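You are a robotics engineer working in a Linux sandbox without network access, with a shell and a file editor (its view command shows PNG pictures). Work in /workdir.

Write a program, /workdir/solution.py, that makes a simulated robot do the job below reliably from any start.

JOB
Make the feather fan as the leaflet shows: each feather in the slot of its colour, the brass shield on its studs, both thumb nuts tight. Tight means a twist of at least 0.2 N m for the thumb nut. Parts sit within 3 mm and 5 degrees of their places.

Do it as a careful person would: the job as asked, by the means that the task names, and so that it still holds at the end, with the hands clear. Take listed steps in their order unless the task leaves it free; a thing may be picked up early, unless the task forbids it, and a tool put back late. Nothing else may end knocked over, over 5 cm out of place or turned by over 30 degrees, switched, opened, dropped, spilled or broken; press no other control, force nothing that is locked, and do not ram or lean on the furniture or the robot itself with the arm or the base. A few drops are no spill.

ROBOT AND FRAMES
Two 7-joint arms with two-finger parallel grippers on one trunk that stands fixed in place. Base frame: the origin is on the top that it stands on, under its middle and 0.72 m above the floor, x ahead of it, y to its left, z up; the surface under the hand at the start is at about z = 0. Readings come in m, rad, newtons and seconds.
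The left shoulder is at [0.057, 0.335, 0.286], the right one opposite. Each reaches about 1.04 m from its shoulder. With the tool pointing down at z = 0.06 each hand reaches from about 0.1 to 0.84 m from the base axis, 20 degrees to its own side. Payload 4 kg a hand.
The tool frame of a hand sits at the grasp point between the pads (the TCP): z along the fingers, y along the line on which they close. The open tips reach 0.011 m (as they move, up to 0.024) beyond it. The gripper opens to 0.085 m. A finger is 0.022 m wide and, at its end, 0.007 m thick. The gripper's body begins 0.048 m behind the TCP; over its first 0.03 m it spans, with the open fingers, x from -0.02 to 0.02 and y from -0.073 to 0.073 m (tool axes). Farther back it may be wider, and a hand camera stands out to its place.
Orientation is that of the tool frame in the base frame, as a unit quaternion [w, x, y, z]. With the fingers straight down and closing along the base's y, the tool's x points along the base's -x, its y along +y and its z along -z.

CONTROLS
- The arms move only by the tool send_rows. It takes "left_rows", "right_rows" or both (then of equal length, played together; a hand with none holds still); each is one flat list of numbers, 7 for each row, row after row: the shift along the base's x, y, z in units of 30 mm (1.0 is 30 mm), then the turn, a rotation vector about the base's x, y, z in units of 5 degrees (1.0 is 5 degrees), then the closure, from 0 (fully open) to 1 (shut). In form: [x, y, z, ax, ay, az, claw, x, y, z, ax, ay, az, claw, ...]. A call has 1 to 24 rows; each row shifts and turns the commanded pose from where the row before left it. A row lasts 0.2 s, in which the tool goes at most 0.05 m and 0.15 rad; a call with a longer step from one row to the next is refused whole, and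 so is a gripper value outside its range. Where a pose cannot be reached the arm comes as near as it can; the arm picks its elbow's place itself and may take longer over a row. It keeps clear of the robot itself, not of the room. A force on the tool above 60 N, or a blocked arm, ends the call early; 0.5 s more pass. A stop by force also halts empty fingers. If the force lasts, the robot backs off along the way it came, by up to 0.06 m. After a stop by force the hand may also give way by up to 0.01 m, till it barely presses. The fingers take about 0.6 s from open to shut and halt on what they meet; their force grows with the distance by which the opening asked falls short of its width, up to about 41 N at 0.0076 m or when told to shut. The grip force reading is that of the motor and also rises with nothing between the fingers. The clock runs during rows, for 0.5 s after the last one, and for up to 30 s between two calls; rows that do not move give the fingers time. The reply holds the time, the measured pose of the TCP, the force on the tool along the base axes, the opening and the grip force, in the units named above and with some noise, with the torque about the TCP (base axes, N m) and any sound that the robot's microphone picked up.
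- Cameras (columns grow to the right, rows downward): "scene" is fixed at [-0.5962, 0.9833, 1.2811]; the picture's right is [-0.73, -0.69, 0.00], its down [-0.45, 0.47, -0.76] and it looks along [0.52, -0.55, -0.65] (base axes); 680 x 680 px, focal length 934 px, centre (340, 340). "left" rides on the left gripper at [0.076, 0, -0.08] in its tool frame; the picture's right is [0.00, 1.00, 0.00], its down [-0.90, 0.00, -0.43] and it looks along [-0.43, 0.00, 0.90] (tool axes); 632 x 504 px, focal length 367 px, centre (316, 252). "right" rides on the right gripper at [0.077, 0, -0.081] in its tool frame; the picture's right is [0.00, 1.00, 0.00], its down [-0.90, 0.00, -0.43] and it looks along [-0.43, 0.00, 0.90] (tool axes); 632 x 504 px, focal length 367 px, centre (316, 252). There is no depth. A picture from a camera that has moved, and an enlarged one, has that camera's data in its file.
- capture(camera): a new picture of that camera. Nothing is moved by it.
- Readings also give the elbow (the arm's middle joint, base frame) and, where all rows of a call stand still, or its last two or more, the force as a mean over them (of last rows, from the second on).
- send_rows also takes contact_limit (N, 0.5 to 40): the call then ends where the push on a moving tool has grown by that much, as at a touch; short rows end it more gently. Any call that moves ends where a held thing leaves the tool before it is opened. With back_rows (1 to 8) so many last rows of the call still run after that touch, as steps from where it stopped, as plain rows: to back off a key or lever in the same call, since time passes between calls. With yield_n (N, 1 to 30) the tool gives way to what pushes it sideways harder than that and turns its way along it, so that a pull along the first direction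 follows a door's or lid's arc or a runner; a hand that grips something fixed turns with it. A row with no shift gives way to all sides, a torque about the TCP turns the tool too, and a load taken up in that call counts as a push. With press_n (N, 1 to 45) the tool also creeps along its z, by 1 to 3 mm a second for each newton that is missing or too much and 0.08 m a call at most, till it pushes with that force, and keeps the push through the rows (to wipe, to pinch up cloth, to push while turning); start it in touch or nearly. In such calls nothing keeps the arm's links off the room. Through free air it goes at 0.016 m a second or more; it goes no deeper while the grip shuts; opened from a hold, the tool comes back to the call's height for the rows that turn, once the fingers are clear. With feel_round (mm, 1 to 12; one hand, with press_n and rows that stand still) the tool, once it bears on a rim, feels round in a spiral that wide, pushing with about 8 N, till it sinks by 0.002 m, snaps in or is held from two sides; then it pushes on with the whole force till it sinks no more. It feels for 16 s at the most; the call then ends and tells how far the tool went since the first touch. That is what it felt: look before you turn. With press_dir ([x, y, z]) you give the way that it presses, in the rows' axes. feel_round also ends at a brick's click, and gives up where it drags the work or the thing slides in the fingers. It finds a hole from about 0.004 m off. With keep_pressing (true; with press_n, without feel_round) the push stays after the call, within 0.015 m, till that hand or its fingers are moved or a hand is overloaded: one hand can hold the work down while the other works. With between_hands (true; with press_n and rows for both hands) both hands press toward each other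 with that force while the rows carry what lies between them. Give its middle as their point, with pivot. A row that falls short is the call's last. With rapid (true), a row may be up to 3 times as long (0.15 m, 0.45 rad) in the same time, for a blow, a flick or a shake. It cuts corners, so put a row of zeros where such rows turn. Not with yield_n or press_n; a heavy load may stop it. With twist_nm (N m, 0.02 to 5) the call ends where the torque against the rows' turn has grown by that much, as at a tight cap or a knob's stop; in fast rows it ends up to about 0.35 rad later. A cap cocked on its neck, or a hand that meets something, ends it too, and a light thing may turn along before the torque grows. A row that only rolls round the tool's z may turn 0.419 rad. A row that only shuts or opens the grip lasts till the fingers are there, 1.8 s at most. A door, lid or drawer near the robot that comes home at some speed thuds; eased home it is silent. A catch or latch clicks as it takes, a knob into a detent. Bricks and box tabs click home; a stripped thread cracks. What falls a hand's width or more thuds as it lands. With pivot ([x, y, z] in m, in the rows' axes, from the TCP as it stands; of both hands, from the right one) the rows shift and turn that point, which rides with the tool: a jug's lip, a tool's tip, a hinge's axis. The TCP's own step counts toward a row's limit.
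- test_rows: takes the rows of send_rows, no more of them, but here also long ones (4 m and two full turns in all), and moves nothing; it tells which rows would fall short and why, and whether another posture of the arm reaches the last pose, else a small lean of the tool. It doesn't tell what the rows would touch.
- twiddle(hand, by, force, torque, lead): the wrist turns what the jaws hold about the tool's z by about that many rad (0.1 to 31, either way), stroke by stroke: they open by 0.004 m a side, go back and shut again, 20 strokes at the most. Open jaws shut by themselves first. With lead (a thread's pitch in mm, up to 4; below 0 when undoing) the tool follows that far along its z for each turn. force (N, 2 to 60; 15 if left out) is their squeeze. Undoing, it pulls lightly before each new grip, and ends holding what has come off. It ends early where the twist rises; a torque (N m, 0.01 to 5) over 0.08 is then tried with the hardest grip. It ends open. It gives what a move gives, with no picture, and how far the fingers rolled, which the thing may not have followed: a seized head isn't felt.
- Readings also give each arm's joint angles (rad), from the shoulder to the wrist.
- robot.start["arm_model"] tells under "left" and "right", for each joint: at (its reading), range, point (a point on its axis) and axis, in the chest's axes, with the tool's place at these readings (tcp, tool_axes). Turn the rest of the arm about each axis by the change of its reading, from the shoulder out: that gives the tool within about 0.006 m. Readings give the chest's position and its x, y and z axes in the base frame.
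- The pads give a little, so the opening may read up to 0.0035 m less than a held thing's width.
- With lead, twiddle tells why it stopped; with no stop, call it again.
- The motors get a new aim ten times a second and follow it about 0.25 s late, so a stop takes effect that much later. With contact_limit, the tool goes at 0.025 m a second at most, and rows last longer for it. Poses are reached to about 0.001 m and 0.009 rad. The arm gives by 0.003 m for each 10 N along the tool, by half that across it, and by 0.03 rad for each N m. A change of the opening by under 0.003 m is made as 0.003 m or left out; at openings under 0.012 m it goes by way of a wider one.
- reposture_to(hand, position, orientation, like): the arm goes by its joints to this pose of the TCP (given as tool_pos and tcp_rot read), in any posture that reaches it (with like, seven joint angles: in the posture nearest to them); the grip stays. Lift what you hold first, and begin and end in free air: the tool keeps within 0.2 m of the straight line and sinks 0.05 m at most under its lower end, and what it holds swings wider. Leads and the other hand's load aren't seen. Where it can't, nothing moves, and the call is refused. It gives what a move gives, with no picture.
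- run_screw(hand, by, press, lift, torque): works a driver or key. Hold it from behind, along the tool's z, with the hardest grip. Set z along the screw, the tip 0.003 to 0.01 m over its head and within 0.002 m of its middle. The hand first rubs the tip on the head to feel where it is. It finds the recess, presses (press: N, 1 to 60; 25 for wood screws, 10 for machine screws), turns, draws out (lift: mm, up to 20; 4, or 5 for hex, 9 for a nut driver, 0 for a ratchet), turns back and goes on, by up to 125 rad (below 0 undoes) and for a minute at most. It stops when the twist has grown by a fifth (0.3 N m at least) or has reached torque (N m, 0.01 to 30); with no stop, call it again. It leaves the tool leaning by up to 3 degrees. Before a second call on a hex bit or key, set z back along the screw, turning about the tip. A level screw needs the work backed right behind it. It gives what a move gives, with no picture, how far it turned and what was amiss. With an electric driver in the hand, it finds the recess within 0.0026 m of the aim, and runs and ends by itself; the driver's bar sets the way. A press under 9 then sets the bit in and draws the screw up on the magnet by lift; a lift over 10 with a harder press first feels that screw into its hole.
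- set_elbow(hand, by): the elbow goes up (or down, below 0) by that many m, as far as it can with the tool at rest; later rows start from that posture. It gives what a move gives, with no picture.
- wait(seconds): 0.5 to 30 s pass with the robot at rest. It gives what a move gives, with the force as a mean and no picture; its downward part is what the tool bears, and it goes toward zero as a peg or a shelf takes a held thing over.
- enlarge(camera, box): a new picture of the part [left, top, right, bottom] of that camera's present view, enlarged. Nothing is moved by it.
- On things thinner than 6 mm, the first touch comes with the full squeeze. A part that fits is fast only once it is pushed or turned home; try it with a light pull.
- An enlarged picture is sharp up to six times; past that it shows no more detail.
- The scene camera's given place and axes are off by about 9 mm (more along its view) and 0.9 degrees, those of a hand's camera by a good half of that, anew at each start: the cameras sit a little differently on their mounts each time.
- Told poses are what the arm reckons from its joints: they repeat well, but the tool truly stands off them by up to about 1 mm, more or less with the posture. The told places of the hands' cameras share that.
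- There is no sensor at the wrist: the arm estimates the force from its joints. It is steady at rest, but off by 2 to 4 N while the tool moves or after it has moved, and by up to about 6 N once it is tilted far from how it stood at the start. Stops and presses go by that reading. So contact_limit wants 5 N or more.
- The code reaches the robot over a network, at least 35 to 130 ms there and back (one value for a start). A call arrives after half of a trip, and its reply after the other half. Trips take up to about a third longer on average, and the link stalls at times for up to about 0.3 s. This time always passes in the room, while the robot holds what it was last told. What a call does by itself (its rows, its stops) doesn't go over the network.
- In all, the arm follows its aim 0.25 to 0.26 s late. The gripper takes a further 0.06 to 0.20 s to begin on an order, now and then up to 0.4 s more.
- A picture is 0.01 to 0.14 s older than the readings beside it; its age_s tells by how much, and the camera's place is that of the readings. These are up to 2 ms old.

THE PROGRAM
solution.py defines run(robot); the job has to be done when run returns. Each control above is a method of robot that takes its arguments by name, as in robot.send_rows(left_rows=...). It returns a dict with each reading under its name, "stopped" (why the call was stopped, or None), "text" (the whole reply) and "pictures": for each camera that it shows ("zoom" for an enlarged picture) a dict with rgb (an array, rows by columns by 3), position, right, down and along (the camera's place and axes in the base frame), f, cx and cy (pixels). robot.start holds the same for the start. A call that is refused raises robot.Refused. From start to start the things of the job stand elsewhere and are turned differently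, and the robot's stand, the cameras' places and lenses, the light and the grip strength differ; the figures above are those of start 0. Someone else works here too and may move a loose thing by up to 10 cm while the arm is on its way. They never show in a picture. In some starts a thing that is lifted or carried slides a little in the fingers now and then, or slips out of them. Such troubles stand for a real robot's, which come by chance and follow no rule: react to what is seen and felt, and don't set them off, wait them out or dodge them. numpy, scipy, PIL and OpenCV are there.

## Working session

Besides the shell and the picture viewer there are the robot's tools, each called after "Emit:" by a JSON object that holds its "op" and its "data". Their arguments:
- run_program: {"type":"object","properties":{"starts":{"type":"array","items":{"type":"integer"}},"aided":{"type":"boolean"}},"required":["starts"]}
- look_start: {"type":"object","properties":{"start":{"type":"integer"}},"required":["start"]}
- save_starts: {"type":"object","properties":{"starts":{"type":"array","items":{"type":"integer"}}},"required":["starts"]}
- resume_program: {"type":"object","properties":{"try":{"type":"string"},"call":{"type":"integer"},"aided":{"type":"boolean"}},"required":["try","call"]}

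Start 0 reads:
clock: 0.0
left_tool_pos: [0.4759, 0.2627, 0.33]
left_tcp_rot: [0.001, 0.0, 1.0, 0.0]
left_force: [0.0, 0.0, 0.0]
left_ft_torque: [0.0, 0.0, 0.0]
left_opening: 0.0851
left_grasp_force: 0.1
left_joint angles: [-0.492, 0.421, -0.988, 1.447, 0.351, 1.459, 2.648]
left_elbow: [0.2029, 0.4161, 0.6721]
right_tool_pos: [0.4355, -0.1475, 0.2705]
right_tcp_rot: [-0.001, 0.0, 1.0, 0.0]
right_force: [0.0, 0.0, 0.0]
right_ft_torque: [0.0, 0.0, 0.0]
right_opening: 0.0851
right_grasp_force: 0.2
right_joint angles: [0.0, 0.361, -0.623, 1.611, 0.218, 1.241, 2.477]
right_elbow: [0.205, -0.3358, 0.6809]
chest position: [0.0001, -0.0001, 0.2858]
chest axes: [[1.0, 0.0, 0.0], [0.0, 1.0, 0.0], [0.0, 0.0, 1.0]]
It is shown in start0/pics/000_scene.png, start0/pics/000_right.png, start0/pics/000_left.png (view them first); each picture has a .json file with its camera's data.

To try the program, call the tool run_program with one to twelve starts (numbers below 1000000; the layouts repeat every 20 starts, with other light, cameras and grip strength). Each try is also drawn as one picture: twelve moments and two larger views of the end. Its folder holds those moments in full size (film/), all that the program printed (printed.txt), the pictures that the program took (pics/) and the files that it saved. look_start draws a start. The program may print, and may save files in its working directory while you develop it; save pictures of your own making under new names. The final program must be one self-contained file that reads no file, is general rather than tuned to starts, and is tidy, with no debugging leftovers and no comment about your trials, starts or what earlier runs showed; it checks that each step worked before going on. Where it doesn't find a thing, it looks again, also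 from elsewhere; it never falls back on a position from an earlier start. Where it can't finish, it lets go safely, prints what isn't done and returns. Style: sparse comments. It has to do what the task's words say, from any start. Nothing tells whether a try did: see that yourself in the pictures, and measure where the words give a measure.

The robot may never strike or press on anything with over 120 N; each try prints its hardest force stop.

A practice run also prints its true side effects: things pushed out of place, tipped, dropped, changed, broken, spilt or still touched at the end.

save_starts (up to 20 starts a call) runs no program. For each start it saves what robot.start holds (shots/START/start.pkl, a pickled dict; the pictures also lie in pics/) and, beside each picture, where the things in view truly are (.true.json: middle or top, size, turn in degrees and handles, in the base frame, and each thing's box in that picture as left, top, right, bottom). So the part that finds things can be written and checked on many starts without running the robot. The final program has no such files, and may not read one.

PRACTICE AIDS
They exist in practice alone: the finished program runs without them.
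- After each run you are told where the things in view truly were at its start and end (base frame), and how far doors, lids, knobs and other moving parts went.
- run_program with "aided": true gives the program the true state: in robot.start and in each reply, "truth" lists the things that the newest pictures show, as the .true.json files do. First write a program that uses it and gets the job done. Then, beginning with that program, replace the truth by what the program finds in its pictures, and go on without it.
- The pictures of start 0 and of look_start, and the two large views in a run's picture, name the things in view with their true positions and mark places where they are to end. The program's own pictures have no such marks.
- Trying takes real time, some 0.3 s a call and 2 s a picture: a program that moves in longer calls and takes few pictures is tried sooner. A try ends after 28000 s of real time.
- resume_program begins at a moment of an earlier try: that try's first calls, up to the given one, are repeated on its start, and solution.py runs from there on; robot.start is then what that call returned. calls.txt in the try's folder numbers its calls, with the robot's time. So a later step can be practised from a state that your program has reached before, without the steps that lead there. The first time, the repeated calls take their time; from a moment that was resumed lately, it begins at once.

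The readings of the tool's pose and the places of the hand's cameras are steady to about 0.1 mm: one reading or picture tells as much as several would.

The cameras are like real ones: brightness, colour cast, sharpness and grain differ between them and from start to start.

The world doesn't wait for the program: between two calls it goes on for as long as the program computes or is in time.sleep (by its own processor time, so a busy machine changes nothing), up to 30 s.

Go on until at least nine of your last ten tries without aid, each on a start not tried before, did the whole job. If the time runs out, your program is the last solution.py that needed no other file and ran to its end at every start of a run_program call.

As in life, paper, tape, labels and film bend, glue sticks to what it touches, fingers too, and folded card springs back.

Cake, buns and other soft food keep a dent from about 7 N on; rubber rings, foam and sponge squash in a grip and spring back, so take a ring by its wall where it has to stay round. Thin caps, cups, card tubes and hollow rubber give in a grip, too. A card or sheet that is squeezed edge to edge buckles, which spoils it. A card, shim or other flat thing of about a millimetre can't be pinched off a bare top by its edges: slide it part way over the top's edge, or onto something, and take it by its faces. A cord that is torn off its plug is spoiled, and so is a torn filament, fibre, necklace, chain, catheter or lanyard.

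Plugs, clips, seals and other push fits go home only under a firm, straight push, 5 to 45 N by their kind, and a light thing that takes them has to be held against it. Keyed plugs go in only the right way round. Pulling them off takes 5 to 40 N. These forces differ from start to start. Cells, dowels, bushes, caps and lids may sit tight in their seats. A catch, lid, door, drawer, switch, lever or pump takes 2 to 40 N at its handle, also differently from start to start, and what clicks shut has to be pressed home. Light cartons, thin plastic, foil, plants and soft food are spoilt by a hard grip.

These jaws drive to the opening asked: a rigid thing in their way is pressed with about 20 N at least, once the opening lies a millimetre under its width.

```bash
cd /workdir; ls -laR . | head -50; cat start0/pics/*.json; nproc; free -g; python3 -c "import cv2, scipy, numpy, sys; print(cv2.__version__, scipy.__version__, numpy.__version__, sys.version)"
```

```text
.:
total 16
drwxr-xr-x  4 agent agent 4096 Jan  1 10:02 .
drwxr-xr-x 22 root  root  4096 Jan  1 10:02 ..
drwxr-xr-x  2 agent agent 4096 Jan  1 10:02 pics
drwxr-xr-x  3 agent agent 4096 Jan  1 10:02 start0

./pics:
total 8
drwxr-xr-x 2 agent agent 4096 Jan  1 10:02 .
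drwxr-xr-x 4 agent agent 4096 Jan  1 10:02 ..

./start0:
total 12
drwxr-xr-x 3 agent agent 4096 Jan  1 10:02 .
drwxr-xr-x 4 agent agent 4096 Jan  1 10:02 ..
drwxr-xr-x 2 agent agent 4096 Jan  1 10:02 pics

./start0/pics:
total 1492
drwxr-xr-x 2 agent agent   4096 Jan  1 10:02 .
drwxr-xr-x 3 agent agent   4096 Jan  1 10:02 ..
-rw-r--r-- 1 agent agent    197 Jan  1  1970 000_left.json
-rw-r--r-- 1 agent agent 427422 Jan  1  1970 000_left.png
-rw-r--r-- 1 agent agent    195 Jan  1  1970 000_right.json
-rw-r--r-- 1 agent agent 394543 Jan  1  1970 000_right.png
-rw-r--r-- 1 agent agent    200 Jan  1  1970 000_scene.json
-rw-r--r-- 1 agent agent 675964 Jan  1  1970 000_scene.png
{"position": [0.3998, 0.2626, 0.4105], "right": [-0.0002, 1.0, -0.0011], "down": [0.9023, 0.0006, 0.4311], "along": [0.4311, -0.0009, -0.9023], "f": 367.1, "cx": 316.0, "cy": 252.0, "age_s": 0.017}{"position": [0.3594, -0.1475, 0.3527], "right": [0.0002, 1.0, -0.0015], "down": [0.903, 0.0005, 0.4297], "along": [0.4297, -0.0014, -0.903], "f": 367.1, "cx": 316.0, "cy": 252.0, "age_s": 0.021}{"position": [-0.5962, 0.9833, 1.2811], "right": [-0.7262, -0.6875, 0.0], "down": [-0.4463, 0.4714, -0.7606], "along": [0.5229, -0.5524, -0.6492], "f": 934.1, "cx": 340.0, "cy": 340.0, "age_s": 0.105}2
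               total        used        free      shared  buff/cache   available
Mem:               3           0           3           0           0           3
Swap:              0           0           0
4.12.0 1.16.1 2.3.5 3.13.15 (main, Aug  5 2026, 12:25:43) [GCC 15.3.0]
```

View /workdir/start0/pics/000_scene.png

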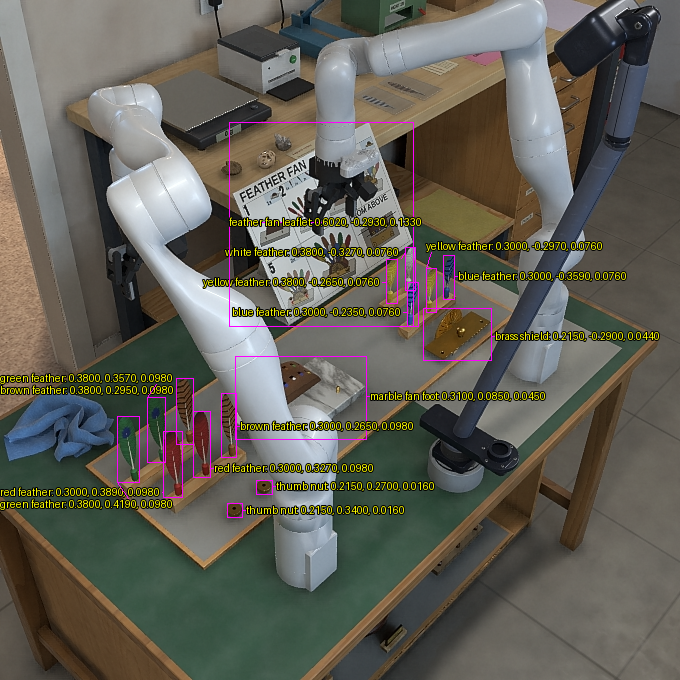

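View /workdir/start0/pics/000_right.png

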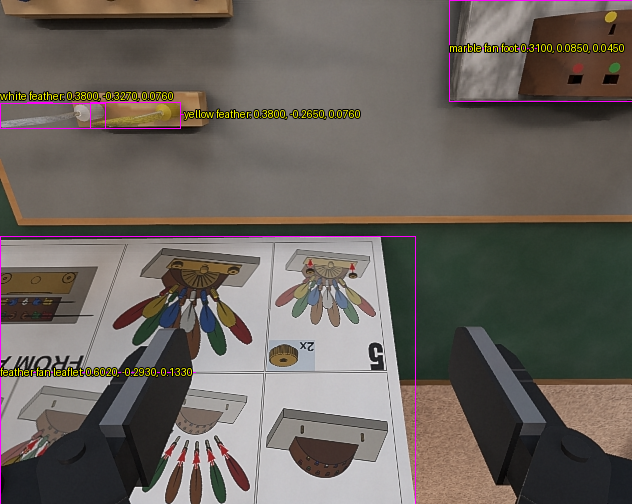

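View /workdir/start0/pics/000_left.png

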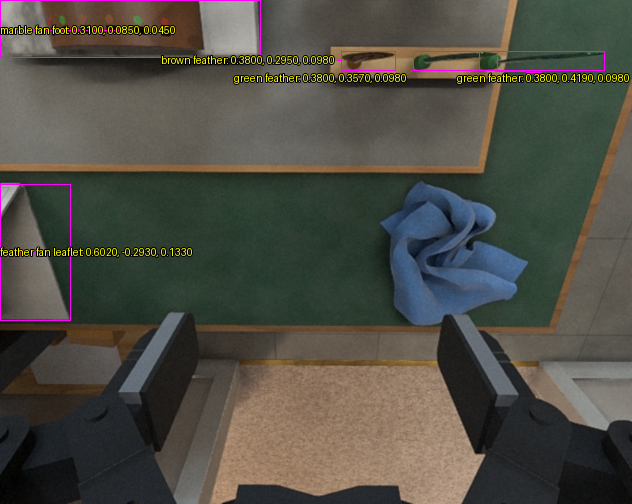

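Emit:
{"op": "save_starts", "data": {"starts": [0,1,2,3,4,5,6,7,8,9,10,11,12,13,14,15,16,17,18,19]}}

```text
shots/0: start.pkl, pics/000_scene.true.json, pics/000_right.true.json, pics/000_left.true.json
shots/1: start.pkl, pics/000_scene.true.json, pics/000_right.true.json, pics/000_left.true.json
shots/2: start.pkl, pics/000_scene.true.json, pics/000_right.true.json, pics/000_left.true.json
shots/3: start.pkl, pics/000_scene.true.json, pics/000_right.true.json, pics/000_left.true.json
shots/4: start.pkl, pics/000_scene.true.json, pics/000_right.true.json, pics/000_left.true.json
shots/5: start.pkl, pics/000_scene.true.json, pics/000_right.true.json, pics/000_left.true.json
shots/6: start.pkl, pics/000_scene.true.json, pics/000_right.true.json, pics/000_left.true.json
shots/7: start.pkl, pics/000_scene.true.json, pics/000_right.true.json, pics/000_left.true.json
shots/8: start.pkl, pics/000_scene.true.json, pics/000_right.true.json, pics/000_left.true.json
shots/9: start.pkl, pics/000_scene.true.json, pics/000_right.true.json, pics/000_left.true.json
shots/10: start.pkl, pics/000_scene.true.json, pics/000_right.true.json, pics/000_left.true.json
shots/11: start.pkl, pics/000_scene.true.json, pics/000_right.true.json, pics/000_left.true.json
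shots/12: start.pkl, pics/000_scene.true.json, pics/000_right.true.json, pics/000_left.true.json
shots/13: start.pkl, pics/000_scene.true.json, pics/000_right.true.json, pics/000_left.true.json
shots/14: start.pkl, pics/000_scene.true.json, pics/000_right.true.json, pics/000_left.true.json
shots/15: start.pkl, pics/000_scene.true.json, pics/000_right.true.json, pics/000_left.true.json
shots/16: start.pkl, pics/000_scene.true.json, pics/000_right.true.json, pics/000_left.true.json
shots/17: start.pkl, pics/000_scene.true.json, pics/000_right.true.json, pics/000_left.true.json
shots/18: start.pkl, pics/000_scene.true.json, pics/000_right.true.json, pics/000_left.true.json
shots/19: start.pkl, pics/000_scene.true.json, pics/000_right.true.json, pics/000_left.true.json
```

Emit:
{"op": "look_start", "data": {"start": 1}}

```text
clock: 0.0
left_tool_pos: [0.388, 0.2477, 0.3665]
left_tcp_rot: [0.0, -0.001, 1.0, 0.0]
left_force: [0.0, 0.0, 0.0]
left_ft_torque: [0.0, 0.0, 0.0]
left_opening: 0.0851
left_grasp_force: 0.0
left_joint angles: [2.189, -0.51, 1.344, 1.634, 0.497, 1.625, 2.293]
left_elbow: [0.1839, 0.4869, 0.6558]
right_tool_pos: [0.441, -0.1318, 0.2966]
right_tcp_rot: [0.0, 0.001, 1.0, 0.0]
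right_force: [0.0, 0.0, 0.0]
right_ft_torque: [0.0, 0.0, 0.0]
right_opening: 0.0851
right_grasp_force: 0.1
right_joint angles: [0.0, 0.384, -0.691, 1.51, 0.248, 1.337, 2.426]
right_elbow: [0.214, -0.337, 0.6779]
chest position: [0.0002, -0.0, 0.2858]
chest axes: [[1.0, -0.0002, 0.0], [0.0002, 1.0, 0.0], [0.0, 0.0, 1.0]]
pictures: runs/002_start1/pics/000_scene.png, runs/002_start1/pics/000_right.png, runs/002_start1/pics/000_left.png
```

```bash
cd /workdir; cat shots/0/pics/000_scene.true.json; echo; python3 -c "
import pickle
d=pickle.load(open('shots/0/start.pkl','rb'))
for k,v in d.items():
    if k=='pictures':
        for c,p in v.items(): print(c,{a:(b if a!='rgb' else b.shape) for a,b in p.items()})
    else: print(k,v)
"
```

```text
{"time_s": 0.0, "things": [{"name": "marble fan foot", "centre": [0.31, 0.085, 0.045], "size": [0.24, 0.13, 0.072], "yaw": -90.0, "tilt": 0, "foot_top_z": [0.009, 0.081], "box": [235, 356, 366, 439]}, {"name": "red feather", "centre": [0.3, 0.389, 0.098], "size": [0.034, 0.012, 0.175], "yaw": -90.0, "tilt": 0, "foot_top_z": [0.011, 0.186], "box": [163, 431, 182, 497]}, {"name": "green feather", "centre": [0.38, 0.419, 0.098], "size": [0.034, 0.012, 0.175], "yaw": -90.0, "tilt": 0, "foot_top_z": [0.011, 0.186], "box": [117, 416, 139, 482]}, {"name": "brown feather", "centre": [0.3, 0.265, 0.098], "size": [0.034, 0.012, 0.175], "yaw": -90.0, "tilt": 0, "foot_top_z": [0.011, 0.186], "box": [221, 393, 236, 457]}, {"name": "brown feather", "centre": [0.38, 0.295, 0.098], "size": [0.034, 0.012, 0.175], "yaw": -90.0, "tilt": 0, "foot_top_z": [0.011, 0.186], "box": [176, 378, 193, 444]}, {"name": "green feather", "centre": [0.38, 0.357, 0.098], "size": [0.034, 0.012, 0.175], "yaw": -90.0, "tilt": 0, "foot_top_z": [0.011, 0.186], "box": [147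, 397, 165, 462]}, {"name": "red feather", "centre": [0.3, 0.327, 0.098], "size": [0.034, 0.012, 0.175], "yaw": -90.0, "tilt": 0, "foot_top_z": [0.011, 0.186], "box": [193, 411, 210, 477]}, {"name": "yellow feather", "centre": [0.38, -0.265, 0.076], "size": [0.034, 0.012, 0.13], "yaw": -90.0, "tilt": 0, "foot_top_z": [0.011, 0.141], "box": [386, 259, 397, 303]}, {"name": "blue feather", "centre": [0.3, -0.235, 0.076], "size": [0.034, 0.012, 0.13], "yaw": -90.0, "tilt": 0, "foot_top_z": [0.011, 0.141], "box": [407, 282, 418, 326]}, {"name": "white feather", "centre": [0.38, -0.327, 0.076], "size": [0.034, 0.012, 0.13], "yaw": -90.0, "tilt": 0, "foot_top_z": [0.011, 0.141], "box": [405, 247, 415, 290]}, {"name": "blue feather", "centre": [0.3, -0.359, 0.076], "size": [0.034, 0.012, 0.13], "yaw": -90.0, "tilt": 0, "foot_top_z": [0.011, 0.141], "box": [443, 255, 454, 299]}, {"name": "yellow feather", "centre": [0.3, -0.297, 0.076], "size": [0.034, 0.012, 0.13], "yaw": -90.0, "tilt": 0, "foot_top_z": [0.011, 0.141], "box": [426, 268, 436, 312]}, {"name": "brass shield", "centre": [0.215, -0.29, 0.044], "size": [0.164, 0.052, 0.053], "yaw": -90.0, "tilt": 0, "foot_top_z": [0.017, 0.07], "box": [423, 308, 491, 360]}, {"name": "thumb nut", "centre": [0.215, 0.27, 0.016], "size": [0.026, 0.025, 0.013], "yaw": -90.0, "tilt": 0, "foot_top_z": [0.009, 0.022], "box": [256, 480, 272, 494]}, {"name": "thumb nut", "centre": [0.215, 0.34, 0.016], "size": [0.026, 0.025, 0.013], "yaw": -90.0, "tilt": 0, "foot_top_z": [0.009, 0.022], "box": [227, 503, 242, 517]}, {"name": "feather fan leaflet", "centre": [0.602, -0.293, 0.133], "size": [0.42, 0.193, 0.265], "yaw": -90.0, "tilt": 0, "foot_top_z": [0.0, 0.265], "box": [229, 122, 413, 326]}]}
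stopped None
text clock: 0.0
left_tool_pos: [0.4759, 0.2627, 0.33]
left_tcp_rot: [0.001, 0.0, 1.0, 0.0]
left_force: [0.0, 0.0, 0.0]
left_ft_torque: [0.0, 0.0, 0.0]
left_opening: 0.0851
left_grasp_force: 0.1
left_joint angles: [-0.492, 0.421, -0.988, 1.447, 0.351, 1.459, 2.648]
left_elbow: [0.2029, 0.4161, 0.6721]
right_tool_pos: [0.4355, -0.1475, 0.2705]
right_tcp_rot: [-0.001, 0.0, 1.0, 0.0]
right_force: [0.0, 0.0, 0.0]
right_ft_torque: [0.0, 0.0, 0.0]
right_opening: 0.0851
right_grasp_force: 0.2
right_joint angles: [0.0, 0.361, -0.623, 1.611, 0.218, 1.241, 2.477]
right_elbow: [0.205, -0.3358, 0.6809]
chest position: [0.0001, -0.0001, 0.2858]
chest axes: [[1.0, 0.0, 0.0], [0.0, 1.0, 0.0], [0.0, 0.0, 1.0]]
clock 0.0
left_tool_pos [0.4759, 0.2627, 0.33]
left_tcp_rot [0.001, 0.0, 1.0, 0.0]
left_force [0.0, 0.0, 0.0]
left_ft_torque [0.0, 0.0, 0.0]
left_opening 0.0851
left_grasp_force 0.1
left_joint angles [-0.492, 0.421, -0.988, 1.447, 0.351, 1.459, 2.648]
left_elbow [0.2029, 0.4161, 0.6721]
right_tool_pos [0.4355, -0.1475, 0.2705]
right_tcp_rot [-0.001, 0.0, 1.0, 0.0]
right_force [0.0, 0.0, 0.0]
right_ft_torque [0.0, 0.0, 0.0]
right_opening 0.0851
right_grasp_force 0.2
right_joint angles [0.0, 0.361, -0.623, 1.611, 0.218, 1.241, 2.477]
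right_elbow [0.205, -0.3358, 0.6809]
chest position [0.0001, -0.0001, 0.2858]
chest axes [[1.0, 0.0, 0.0], [0.0, 1.0, 0.0], [0.0, 0.0, 1.0]]
scene {'position': array([-0.5962,  0.9833,  1.2811]), 'right': array([-0.7262, -0.6875,  0.    ]), 'down': array([-0.4463,  0.4714, -0.7606]), 'along': array([ 0.5229, -0.5524, -0.6492]), 'f': 934.1, 'cx': 340.0, 'cy': 340.0, 'age_s': 0.105, 'rgb': (680, 680, 3)}
right {'position': array([ 0.3594, -0.1475,  0.3527]), 'right': array([ 2.0e-04,  1.0e+00, -1.5e-03]), 'down': array([9.030e-01, 5.000e-04, 4.297e-01]), 'along': array([ 0.4297, -0.0014, -0.903 ]), 'f': 367.1, 'cx': 316.0, 'cy': 252.0, 'age_s': 0.021, 'rgb': (504, 632, 3)}
left {'position': array([0.3998, 0.2626, 0.4105]), 'right': array([-2.0e-04,  1.0e+00, -1.1e-03]), 'down': array([9.023e-01, 6.000e-04, 4.311e-01]), 'along': array([ 4.311e-01, -9.000e-04, -9.023e-01]), 'f': 367.1, 'cx': 316.0, 'cy': 252.0, 'age_s': 0.017, 'rgb': (504, 632, 3)}
arm_model {'left': {'at': [-0.49271, 0.4208, -0.98855, 1.44723, 0.35133, 1.45962, 2.64766], 'range': [[-3.05433, 3.05433], [-2.19911, 2.19911], [-3.05433, 3.05433], [0.03491, 2.53073], [-3.05433, 3.05433], [-2.04204, 2.04204], [-3.05433, 3.05433]], 'point': [[0.06, 0.33, -0.1283], [0.0575, 0.3347, 0.0], [0.1301, 0.381, 0.1921], [0.2032, 0.4163, 0.3863], [0.383, 0.3127, 0.3654], [0.4757, 0.2627, 0.3537], [0.4757, 0.2627, 0.1863]], 'axis': [[0.0, 0.0, -1.0], [-0.473, 0.881, 0.0], [0.3598, 0.1932, 0.9128], [0.4115, 0.8452, -0.3411], [0.8753, -0.4708, -0.1104], [0.4738, 0.8807, 0.0009], [0.0009, 0.0006, -1.0]], 'slides': [False, False, False, False, False, False, False], 'tcp': [0.4759, 0.2627, 0.0442], 'tool_axes': [[-1.0, -0.0004, -0.0009], [-0.0004, 1.0, 0.0006], [0.0009, 0.0006, -1.0]]}, 'right': {'at': [0.00052, 0.36181, -0.62308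, 1.61076, 0.21904, 1.24075, 2.47715], 'range': [[-3.05433, 3.05433], [-2.19911, 2.19911], [-3.05433, 3.05433], [0.03491, 2.53073], [-3.05433, 3.05433], [-2.04204, 2.04204], [-3.05433, 3.05433]], 'point': [[0.06, -0.33, -0.1283], [0.06, -0.3354, 0.0], [0.1345, -0.3417, 0.1968], [0.2055, -0.3365, 0.3949], [0.3571, -0.2097, 0.3285], [0.4359, -0.1478, 0.2942], [0.4356, -0.1475, 0.1267]], 'axis': [[0.0, 0.0, 1.0], [-0.0005, 1.0, 0.0], [-0.354, -0.0002, -0.9353], [-0.5462, 0.8118, 0.2065], [-0.7445, -0.5834, 0.3246], [-0.6166, 0.7873, 0.001], [0.001, -0.0005, 1.0]], 'slides': [False, False, False, False, False, False, False], 'tcp': [0.4355, -0.1475, -0.0153], 'tool_axes': [[-1.0, 0.0002, 0.001], [0.0002, 1.0, 0.0005], [-0.001, 0.0005, -1.0]]}}
```

View /workdir/runs/002_start1/pics/000_scene.png

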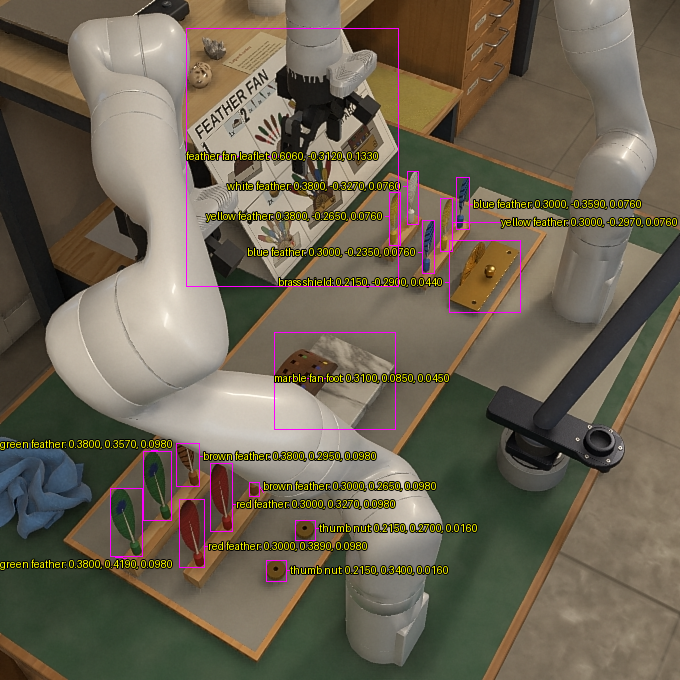

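```bash
cd /workdir; python3 -c "
import json,pickle
for s in range(20):
    T={}
    d=pickle.load(open(f'shots/{s}/start.pkl','rb'))
    print('==',s,d['left_tool_pos'],d['right_tool_pos'],d['chest position'], d['pictures']['scene']['position'],d['pictures']['left']['f'],d['pictures']['right']['f'])
    L=[]
    for c in ['scene','left','right']:
        for t in json.load(open(f'shots/{s}/pics/000_{c}.true.json'))['things']:
            k=(t['name'],tuple(t['centre']),t['yaw'],tuple(t['size']))
            if k not in L: L.append(k)
    print('; '.join(f'{k[0][:9]} {k[1][0]:.3f},{k[1][1]:.3f},{k[1][2]:.3f} {k[2]:.0f}' for k in L))
"
python3 -c "
from PIL import Image
ims=[Image.open(f'/workdir/shots/{s}/pics/000_scene.png').resize((400,400)) for s in range(20)]
W=Image.new('RGB',(2000,1600))
for i,m in enumerate(ims): W.paste(m,((i%5)*400,(i//5)*400))
W.save('/workdir/pics/all_scene.png')"
```

```text
== 0 [0.4759, 0.2627, 0.33] [0.4355, -0.1475, 0.2705] [0.0001, -0.0001, 0.2858] [-0.5962  0.9833  1.2811] 367.1 367.1
marble fa 0.310,0.085,0.045 -90; red feath 0.300,0.389,0.098 -90; green fea 0.380,0.419,0.098 -90; brown fea 0.300,0.265,0.098 -90; brown fea 0.380,0.295,0.098 -90; green fea 0.380,0.357,0.098 -90; red feath 0.300,0.327,0.098 -90; yellow fe 0.380,-0.265,0.076 -90; blue feat 0.300,-0.235,0.076 -90; white fea 0.380,-0.327,0.076 -90; blue feat 0.300,-0.359,0.076 -90; yellow fe 0.300,-0.297,0.076 -90; brass shi 0.215,-0.290,0.044 -90; thumb nut 0.215,0.270,0.016 -90; thumb nut 0.215,0.340,0.016 -90; feather f 0.602,-0.293,0.133 -90
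== 1 [0.388, 0.2477, 0.3665] [0.441, -0.1318, 0.2966] [0.0002, -0.0, 0.2858] [-0.154   0.7758  1.1562] 367.1 367.1
marble fa 0.310,0.085,0.045 -90; red feath 0.300,0.389,0.098 -90; green fea 0.380,0.419,0.098 -90; brown fea 0.300,0.265,0.098 -90; brown fea 0.380,0.295,0.098 -90; green fea 0.380,0.357,0.098 -90; red feath 0.300,0.327,0.098 -90; yellow fe 0.380,-0.265,0.076 -90; blue feat 0.300,-0.235,0.076 -90; white fea 0.380,-0.327,0.076 -90; blue feat 0.300,-0.359,0.076 -90; yellow fe 0.300,-0.297,0.076 -90; brass shi 0.215,-0.290,0.044 -90; thumb nut 0.215,0.270,0.016 -90; thumb nut 0.215,0.340,0.016 -90; feather f 0.606,-0.312,0.133 -90
== 2 [0.4177, 0.1928, 0.3424] [0.4321, -0.1575, 0.3499] [0.0, 0.0001, 0.2857] [-0.4355  0.8867  0.8311] 367.1 367.1
marble fa 0.310,0.085,0.045 -90; red feath 0.300,0.389,0.098 -90; green fea 0.380,0.419,0.098 -90; brown fea 0.300,0.265,0.098 -90; brown fea 0.380,0.295,0.098 -90; green fea 0.380,0.357,0.098 -90; red feath 0.300,0.327,0.098 -90; yellow fe 0.380,-0.265,0.076 -90; blue feat 0.300,-0.235,0.076 -90; white fea 0.380,-0.327,0.076 -90; blue feat 0.300,-0.359,0.076 -90; yellow fe 0.300,-0.297,0.076 -90; brass shi 0.215,-0.290,0.044 -90; thumb nut 0.215,0.270,0.016 -90; thumb nut 0.215,0.340,0.016 -90; feather f 0.606,-0.282,0.133 -90
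== 3 [0.4171, 0.194, 0.3151] [0.4975, -0.2196, 0.2848] [-0.0, 0.0, 0.2858] [-0.4775 -0.8622  0.8449] 367.1 367.1
marble fa 0.310,0.085,0.045 -90; red feath 0.300,0.389,0.098 -90; green fea 0.380,0.419,0.098 -90; brown fea 0.300,0.265,0.098 -90; brown fea 0.380,0.295,0.098 -90; green fea 0.380,0.357,0.098 -90; red feath 0.300,0.327,0.098 -90; yellow fe 0.380,-0.265,0.076 -90; blue feat 0.300,-0.235,0.076 -90; white fea 0.380,-0.327,0.076 -90; blue feat 0.300,-0.359,0.076 -90; yellow fe 0.300,-0.297,0.076 -90; brass shi 0.215,-0.290,0.044 -90; thumb nut 0.215,0.270,0.016 -90; thumb nut 0.215,0.340,0.016 -90; feather f 0.602,-0.313,0.133 -91
== 4 [0.4609, 0.2878, 0.2645] [0.4385, -0.1381, 0.3394] [0.0002, 0.0001, 0.2857] [ 0.0238 -0.6206  0.8862] 367.1 367.1Traceback (most recent call last):
  File "<string>", line 10, in <module>
    k=(t['name'],tuple(t['centre']),t['yaw'],tuple(t['size']))
                                    ~^^^^^^^
KeyError: 'yaw'
```

View /workdir/pics/all_scene.png

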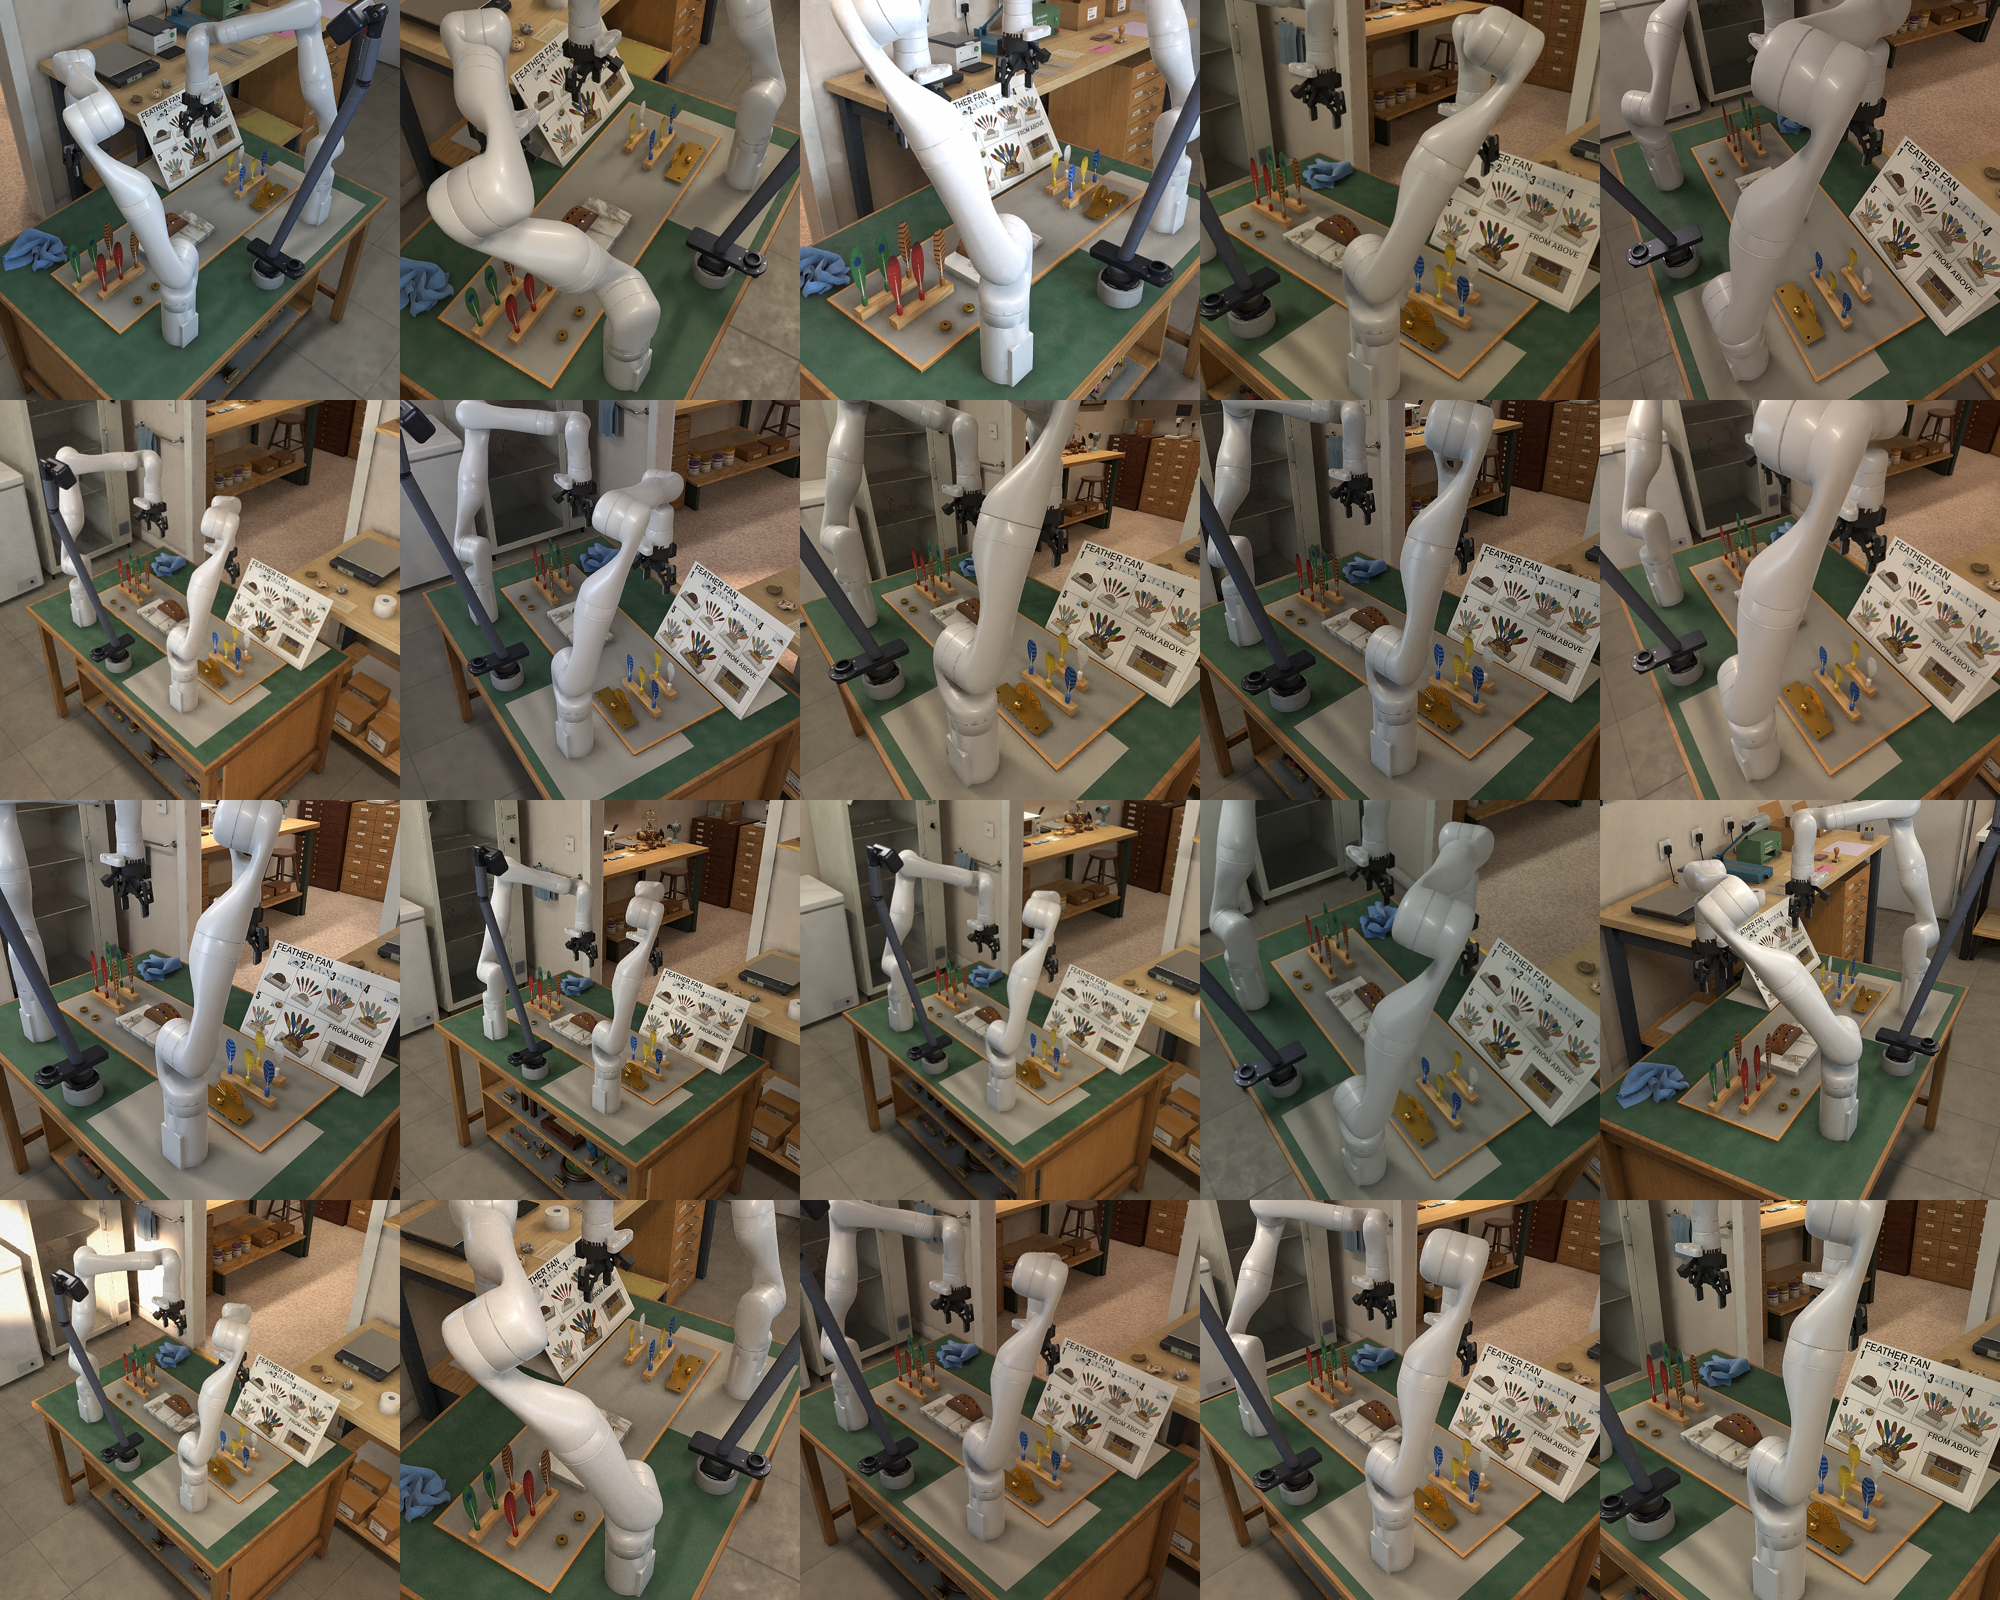

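```bash
cd /workdir; python3 -c "
import json,pickle
ref=None
for s in range(20):
    d=pickle.load(open(f'shots/{s}/start.pkl','rb'))
    print('==',s,d['left_tool_pos'],d['right_tool_pos'],d['left_joint angles'],d['right_joint angles'],d['pictures']['left']['f'],d['pictures']['right']['f'])
    L=[]
    for c in ['scene','left','right']:
        for t in json.load(open(f'shots/{s}/pics/000_{c}.true.json'))['things']:
            if 'yaw' not in t: print('   noyaw',t); continue
            k=(t['name'],tuple(t['centre']),t['yaw'],tuple(t['size']))
            if k not in L: L.append(k)
    if ref is None: ref=L
    print('   ','; '.join(f'{k[0][:9]} {k[1][0]:.3f},{k[1][1]:.3f},{k[1][2]:.3f} {k[2]:.0f}' for k in L if k not in ref))
"
```

```text
== 0 [0.4759, 0.2627, 0.33] [0.4355, -0.1475, 0.2705] [-0.492, 0.421, -0.988, 1.447, 0.351, 1.459, 2.648] [0.0, 0.361, -0.623, 1.611, 0.218, 1.241, 2.477] 367.1 367.1
    
== 1 [0.388, 0.2477, 0.3665] [0.441, -0.1318, 0.2966] [2.189, -0.51, 1.344, 1.634, 0.497, 1.625, 2.293] [0.0, 0.384, -0.691, 1.51, 0.248, 1.337, 2.426] 367.1 367.1
    feather f 0.606,-0.312,0.133 -90
== 2 [0.4177, 0.1928, 0.3424] [0.4321, -0.1575, 0.3499] [-0.515, 0.429, -1.309, 1.527, 0.417, 1.501, 2.342] [-0.145, 0.33, -0.817, 1.431, 0.239, 1.484, 2.473] 367.1 367.1
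    feather f 0.606,-0.282,0.133 -90
== 3 [0.4171, 0.194, 0.3151] [0.4975, -0.2196, 0.2848] [-0.068, 0.223, -0.536, 1.614, 0.117, 1.337, 2.656] [-0.394, 0.572, -1.079, 1.461, 0.506, 1.407, 2.442] 367.1 367.1
    feather f 0.602,-0.313,0.133 -91
== 4 [0.4609, 0.2878, 0.2645] [0.4385, -0.1381, 0.3394] [2.342, -0.88, 1.408, 1.712, 0.864, 1.604, 2.157] [-0.01, 0.344, -0.688, 1.417, 0.216, 1.456, 2.468] 367.1 367.1
   noyaw {'name': 'blue duster', 'centre': [0.587, 0.42, 0.018], 'corners': [[0.692, 0.426, 0.003], [0.606, 0.533, 0.001], [0.501, 0.384, 0.001], [0.553, 0.339, 0.001]], 'top_z': 0.055, 'own_corners': [[0.578, 0.432, 0.001], [0.553, 0.339, 0.001], [0.671, 0.401, 0.001], [0.606, 0.533, 0.001]], 'lies_open': 0.28, 'box': [301, 194, 351, 230]}
   noyaw {'name': 'blue duster', 'centre': [0.587, 0.42, 0.018], 'corners': [[0.692, 0.426, 0.003], [0.606, 0.533, 0.001], [0.501, 0.384, 0.001], [0.553, 0.339, 0.001]], 'top_z': 0.055, 'own_corners': [[0.578, 0.432, 0.001], [0.553, 0.339, 0.001], [0.671, 0.401, 0.001], [0.606, 0.533, 0.001]], 'lies_open': 0.28, 'box': [365, 217, 536, 379]}
   noyaw {'name': 'blue duster', 'centre': [0.587, 0.42, 0.018], 'corners': [[0.692, 0.426, 0.003], [0.606, 0.533, 0.001], [0.501, 0.384, 0.001], [0.553, 0.339, 0.001]], 'top_z': 0.055, 'own_corners': [[0.578, 0.432, 0.001], [0.553, 0.339, 0.001], [0.671, 0.401, 0.001], [0.606, 0.533, 0.001]], 'lies_open': 0.28}
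    
== 5 [0.3955, 0.2351, 0.3522] [0.4393, -0.1363, 0.2827] [-0.438, 0.152, -0.826, 1.6, 0.112, 1.438, 2.745] [-0.002, 0.38, -0.672, 1.557, 0.243, 1.286, 2.438] 367.1 367.1
    feather f 0.595,-0.300,0.133 -90
== 6 [0.4051, 0.2176, 0.348] [0.424, -0.1774, 0.3155] [-0.614, 0.325, -1.248, 1.569, 0.309, 1.471, 2.494] [-0.206, 0.305, -0.808, 1.569, 0.225, 1.363, 2.52] 367.1 367.1
    feather f 0.595,-0.300,0.133 -90
== 7 [0.4216, 0.1836, 0.2607] [0.445, -0.1163, 0.2752] [-0.206, 0.339, -0.784, 1.714, 0.255, 1.194, 2.498] [0.108, 0.403, -0.578, 1.527, 0.225, 1.278, 2.426] 367.1 367.1
    feather f 0.595,-0.300,0.133 -90
== 8 [0.4683, 0.2755, 0.2944] [0.4393, -0.1352, 0.2783] [-0.62, 0.494, -1.159, 1.564, 0.459, 1.386, 2.56] [0.026, 0.379, -0.632, 1.564, 0.23, 1.274, 2.447] 367.1 367.1
    feather f 0.595,-0.300,0.133 -90
== 9 [0.4683, 0.2761, 0.3195] [0.4207, -0.1862, 0.3302] [-0.599, 0.442, -1.1, 1.504, 0.394, 1.435, 2.625] [-0.26, 0.283, -0.843, 1.552, 0.215, 1.4, 2.543] 367.1 367.1
    feather f 0.595,-0.300,0.133 -90
== 10 [0.3321, 0.1769, 0.37] [0.4356, -0.1476, 0.3005] [0.405, 0.0, -0.103, 1.656, 0.0, 1.485, 2.634] [-0.052, 0.356, -0.709, 1.538, 0.236, 1.337, 2.461] 367.1 367.1
    feather f 0.595,-0.300,0.133 -90
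== 11 [0.4254, 0.1743, 0.2783] [0.4286, -0.1649, 0.3543] [0.0, 0.288, -0.522, 1.66, 0.15, 1.236, 2.588] [-0.148, 0.305, -0.789, 1.435, 0.216, 1.491, 2.508] 367.1 367.1
    feather b 0.330,0.000,0.016 -90; feather f 0.595,-0.300,0.133 -90
== 12 [0.421, 0.1849, 0.2839] [0.4412, -0.1304, 0.2995] [-0.012, 0.258, -0.499, 1.672, 0.129, 1.244, 2.628] [0.007, 0.382, -0.686, 1.501, 0.244, 1.346, 2.429] 367.1 367.1
    feather f 0.595,-0.300,0.133 -90
== 13 [0.4793, 0.2559, 0.2701] [0.4366, -0.1433, 0.3328] [-0.19, 0.361, -0.506, 1.588, 0.182, 1.239, 2.794] [-0.061, 0.349, -0.745, 1.447, 0.236, 1.436, 2.457] 367.1 367.1
   noyaw {'name': 'blue duster', 'centre': [0.587, 0.42, 0.018], 'corners': [[0.692, 0.426, 0.003], [0.605, 0.533, 0.001], [0.501, 0.384, 0.001], [0.553, 0.339, 0.001]], 'top_z': 0.055, 'own_corners': [[0.578, 0.432, 0.001], [0.553, 0.339, 0.001], [0.671, 0.402, 0.001], [0.605, 0.533, 0.001]], 'lies_open': 0.28, 'box': [271, 172, 336, 237]}
   noyaw {'name': 'blue duster', 'centre': [0.587, 0.42, 0.018], 'corners': [[0.692, 0.426, 0.003], [0.605, 0.533, 0.001], [0.501, 0.384, 0.001], [0.553, 0.339, 0.001]], 'top_z': 0.055, 'own_corners': [[0.578, 0.432, 0.001], [0.553, 0.339, 0.001], [0.671, 0.402, 0.001], [0.605, 0.533, 0.001]], 'lies_open': 0.28, 'box': [396, 192, 568, 359]}
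   noyaw {'name': 'blue duster', 'centre': [0.587, 0.42, 0.018], 'corners': [[0.692, 0.426, 0.003], [0.605, 0.533, 0.001], [0.501, 0.384, 0.001], [0.553, 0.339, 0.001]], 'top_z': 0.055, 'own_corners': [[0.578, 0.432, 0.001], [0.553, 0.339, 0.001], [0.671, 0.402, 0.001], [0.605, 0.533, 0.001]], 'lies_open': 0.28}
    
== 14 [0.4886, 0.2377, 0.284] [0.4238, -0.1794, 0.3308] [-0.517, 0.639, -1.276, 1.503, 0.613, 1.452, 2.368] [-0.318, 0.337, -0.981, 1.531, 0.281, 1.422, 2.463] 367.1 367.1
    feather f 0.595,-0.300,0.133 -90
== 15 [0.419, 0.188, 0.3559] [0.4339, -0.1508, 0.2704] [-0.127, 0.234, -0.648, 1.484, 0.14, 1.477, 2.623] [-0.037, 0.363, -0.667, 1.62, 0.234, 1.241, 2.468] 367.1 367.1
    feather f 0.595,-0.300,0.133 -90
== 16 [0.4011, 0.2249, 0.3663] [0.4294, -0.1642, 0.2966] [-0.714, 0.463, -1.545, 1.531, 0.463, 1.595, 2.325] [-0.152, 0.342, -0.784, 1.585, 0.246, 1.318, 2.475] 367.1 367.1
    feather f 0.595,-0.300,0.133 -90
== 17 [0.4194, 0.1891, 0.294] [0.4283, -0.165, 0.2831] [-0.08, 0.255, -0.574, 1.655, 0.143, 1.276, 2.62] [-0.166, 0.354, -0.803, 1.623, 0.262, 1.278, 2.461] 367.1 367.1
    feather f 0.595,-0.300,0.133 -90
== 18 [0.4911, 0.2328, 0.2732] [0.4375, -0.142, 0.2915] [-0.499, 0.66, -1.274, 1.517, 0.637, 1.435, 2.342] [0.007, 0.354, -0.635, 1.552, 0.215, 1.306, 2.473] 367.1 367.1
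    feather f 0.595,-0.300,0.133 -90
== 19 [0.4563, 0.2934, 0.325] [0.4312, -0.1592, 0.3494] [-0.723, 0.457, -1.236, 1.531, 0.435, 1.461, 2.609] [-0.082, 0.304, -0.709, 1.438, 0.197, 1.471, 2.52] 367.1 367.1
    feather f 0.595,-0.300,0.133 -90
```

```bash
mkdir -p /workdir/dev; cd /workdir; cat > dev/base.py <<'EOF'
import numpy as np
from scipy.spatial.transform import Rotation as Rot

DOWN = np.array([[-1., 0, 0], [0, 1, 0], [0, 0, -1]])

def rot(axis, deg):
    a = np.zeros(3); a['xyz'.index(axis)] = np.radians(deg)
    return Rot.from_rotvec(a).as_matrix()

def qmat(q):
    return Rot.from_quat([q[1], q[2], q[3], q[0]]).as_matrix()

class Bot:
    def __init__(s, robot):
        s.r = robot; s.last = robot.start
        s.claw = {h: float(np.clip(1 - robot.start[h + '_opening'] / 0.085, 0, 1)) for h in ('left', 'right')}
    def pose(s, h):
        return np.array(s.last[h + '_tool_pos']), qmat(s.last[h + '_tcp_rot'])
    def rows(s, h, p, R, claw=None, step=0.04, ang=0.13):
        p0, R0 = s.pose(h)
        d = np.array(p) - p0; w = Rot.from_matrix(R @ R0.T).as_rotvec()
        n = max(1, int(np.ceil(max(np.linalg.norm(d) / step, np.linalg.norm(w) / ang))))
        c = s.claw[h] if claw is None else claw
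        return [list(d / n / 0.03) + list(w / n / np.radians(5)) + [c]] * n
    def send(s, h, rows, **kw):
        for i in range(0, len(rows), 24):
            s.last = s.r.send_rows(**{h + '_rows': [float(x) for r in rows[i:i + 24] for x in r]}, **kw)
            if s.last['stopped']: print('stopped', s.last['stopped']); break
        s.claw[h] = rows[-1][6]
        return s.last
    def move(s, h, p, R=DOWN, claw=None, step=0.04, ang=0.13, **kw):
        r = s.send(h, s.rows(h, p, R, claw, step, ang), **kw)
        p1, R1 = s.pose(h)
        print('move', h, np.round(p, 4), 'err mm', np.round((p1 - p) * 1000, 1), 'deg', np.round(np.degrees(Rot.from_matrix(R1 @ R.T).as_rotvec()), 2), 'F', r[h + '_force'], 'q', r[h + '_joint angles'], 't', r['clock'])
        return r
EOF
cat dev/base.py > solution.py; cat >> solution.py <<'EOF'

def run(robot):
    b = Bot(robot)
    print(robot.start.keys())
    r = b.move('right', [0.36, -0.3, 0.30], rot('y', -35) @ DOWN)
    print(r['text']); print(r.keys(), r['pictures'].keys())
    r = robot.capture(camera='right'); print(r['text']); print(r.keys())
    robot.enlarge(camera='right', box=[100, 50, 532, 400])
    b.move('right', [0.30, -0.3, 0.30], DOWN)
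    robot.capture(camera='right')
    b.move('right', [0.28, -0.29, 0.2], DOWN)
    robot.capture(camera='right')
    b.move('left', [0.36, 0.085, 0.2], DOWN)
    robot.capture(camera='left')
    b.move('left', [0.32, 0.085, 0.13], DOWN)
    robot.capture(camera='left')
    b.move('left', [0.25, 0.085, 0.13], rot('y', -25) @ DOWN)
    robot.capture(camera='left')
    b.move('left', [0.25, 0.085, 0.3], DOWN)
    b.move('left', [0.25, 0.33, 0.26], DOWN)
    robot.capture(camera='left')
    robot.capture(camera='scene')
    robot.enlarge(camera='scene', box=[229, 122, 413, 326])
    robot.enlarge(camera='scene', box=[235, 340, 366, 450])
    robot.enlarge(camera='scene', box=[110, 370, 250, 510])
    robot.enlarge(camera='scene', box=[380, 240, 500, 360])
EOF
```

```text
(no output)
```

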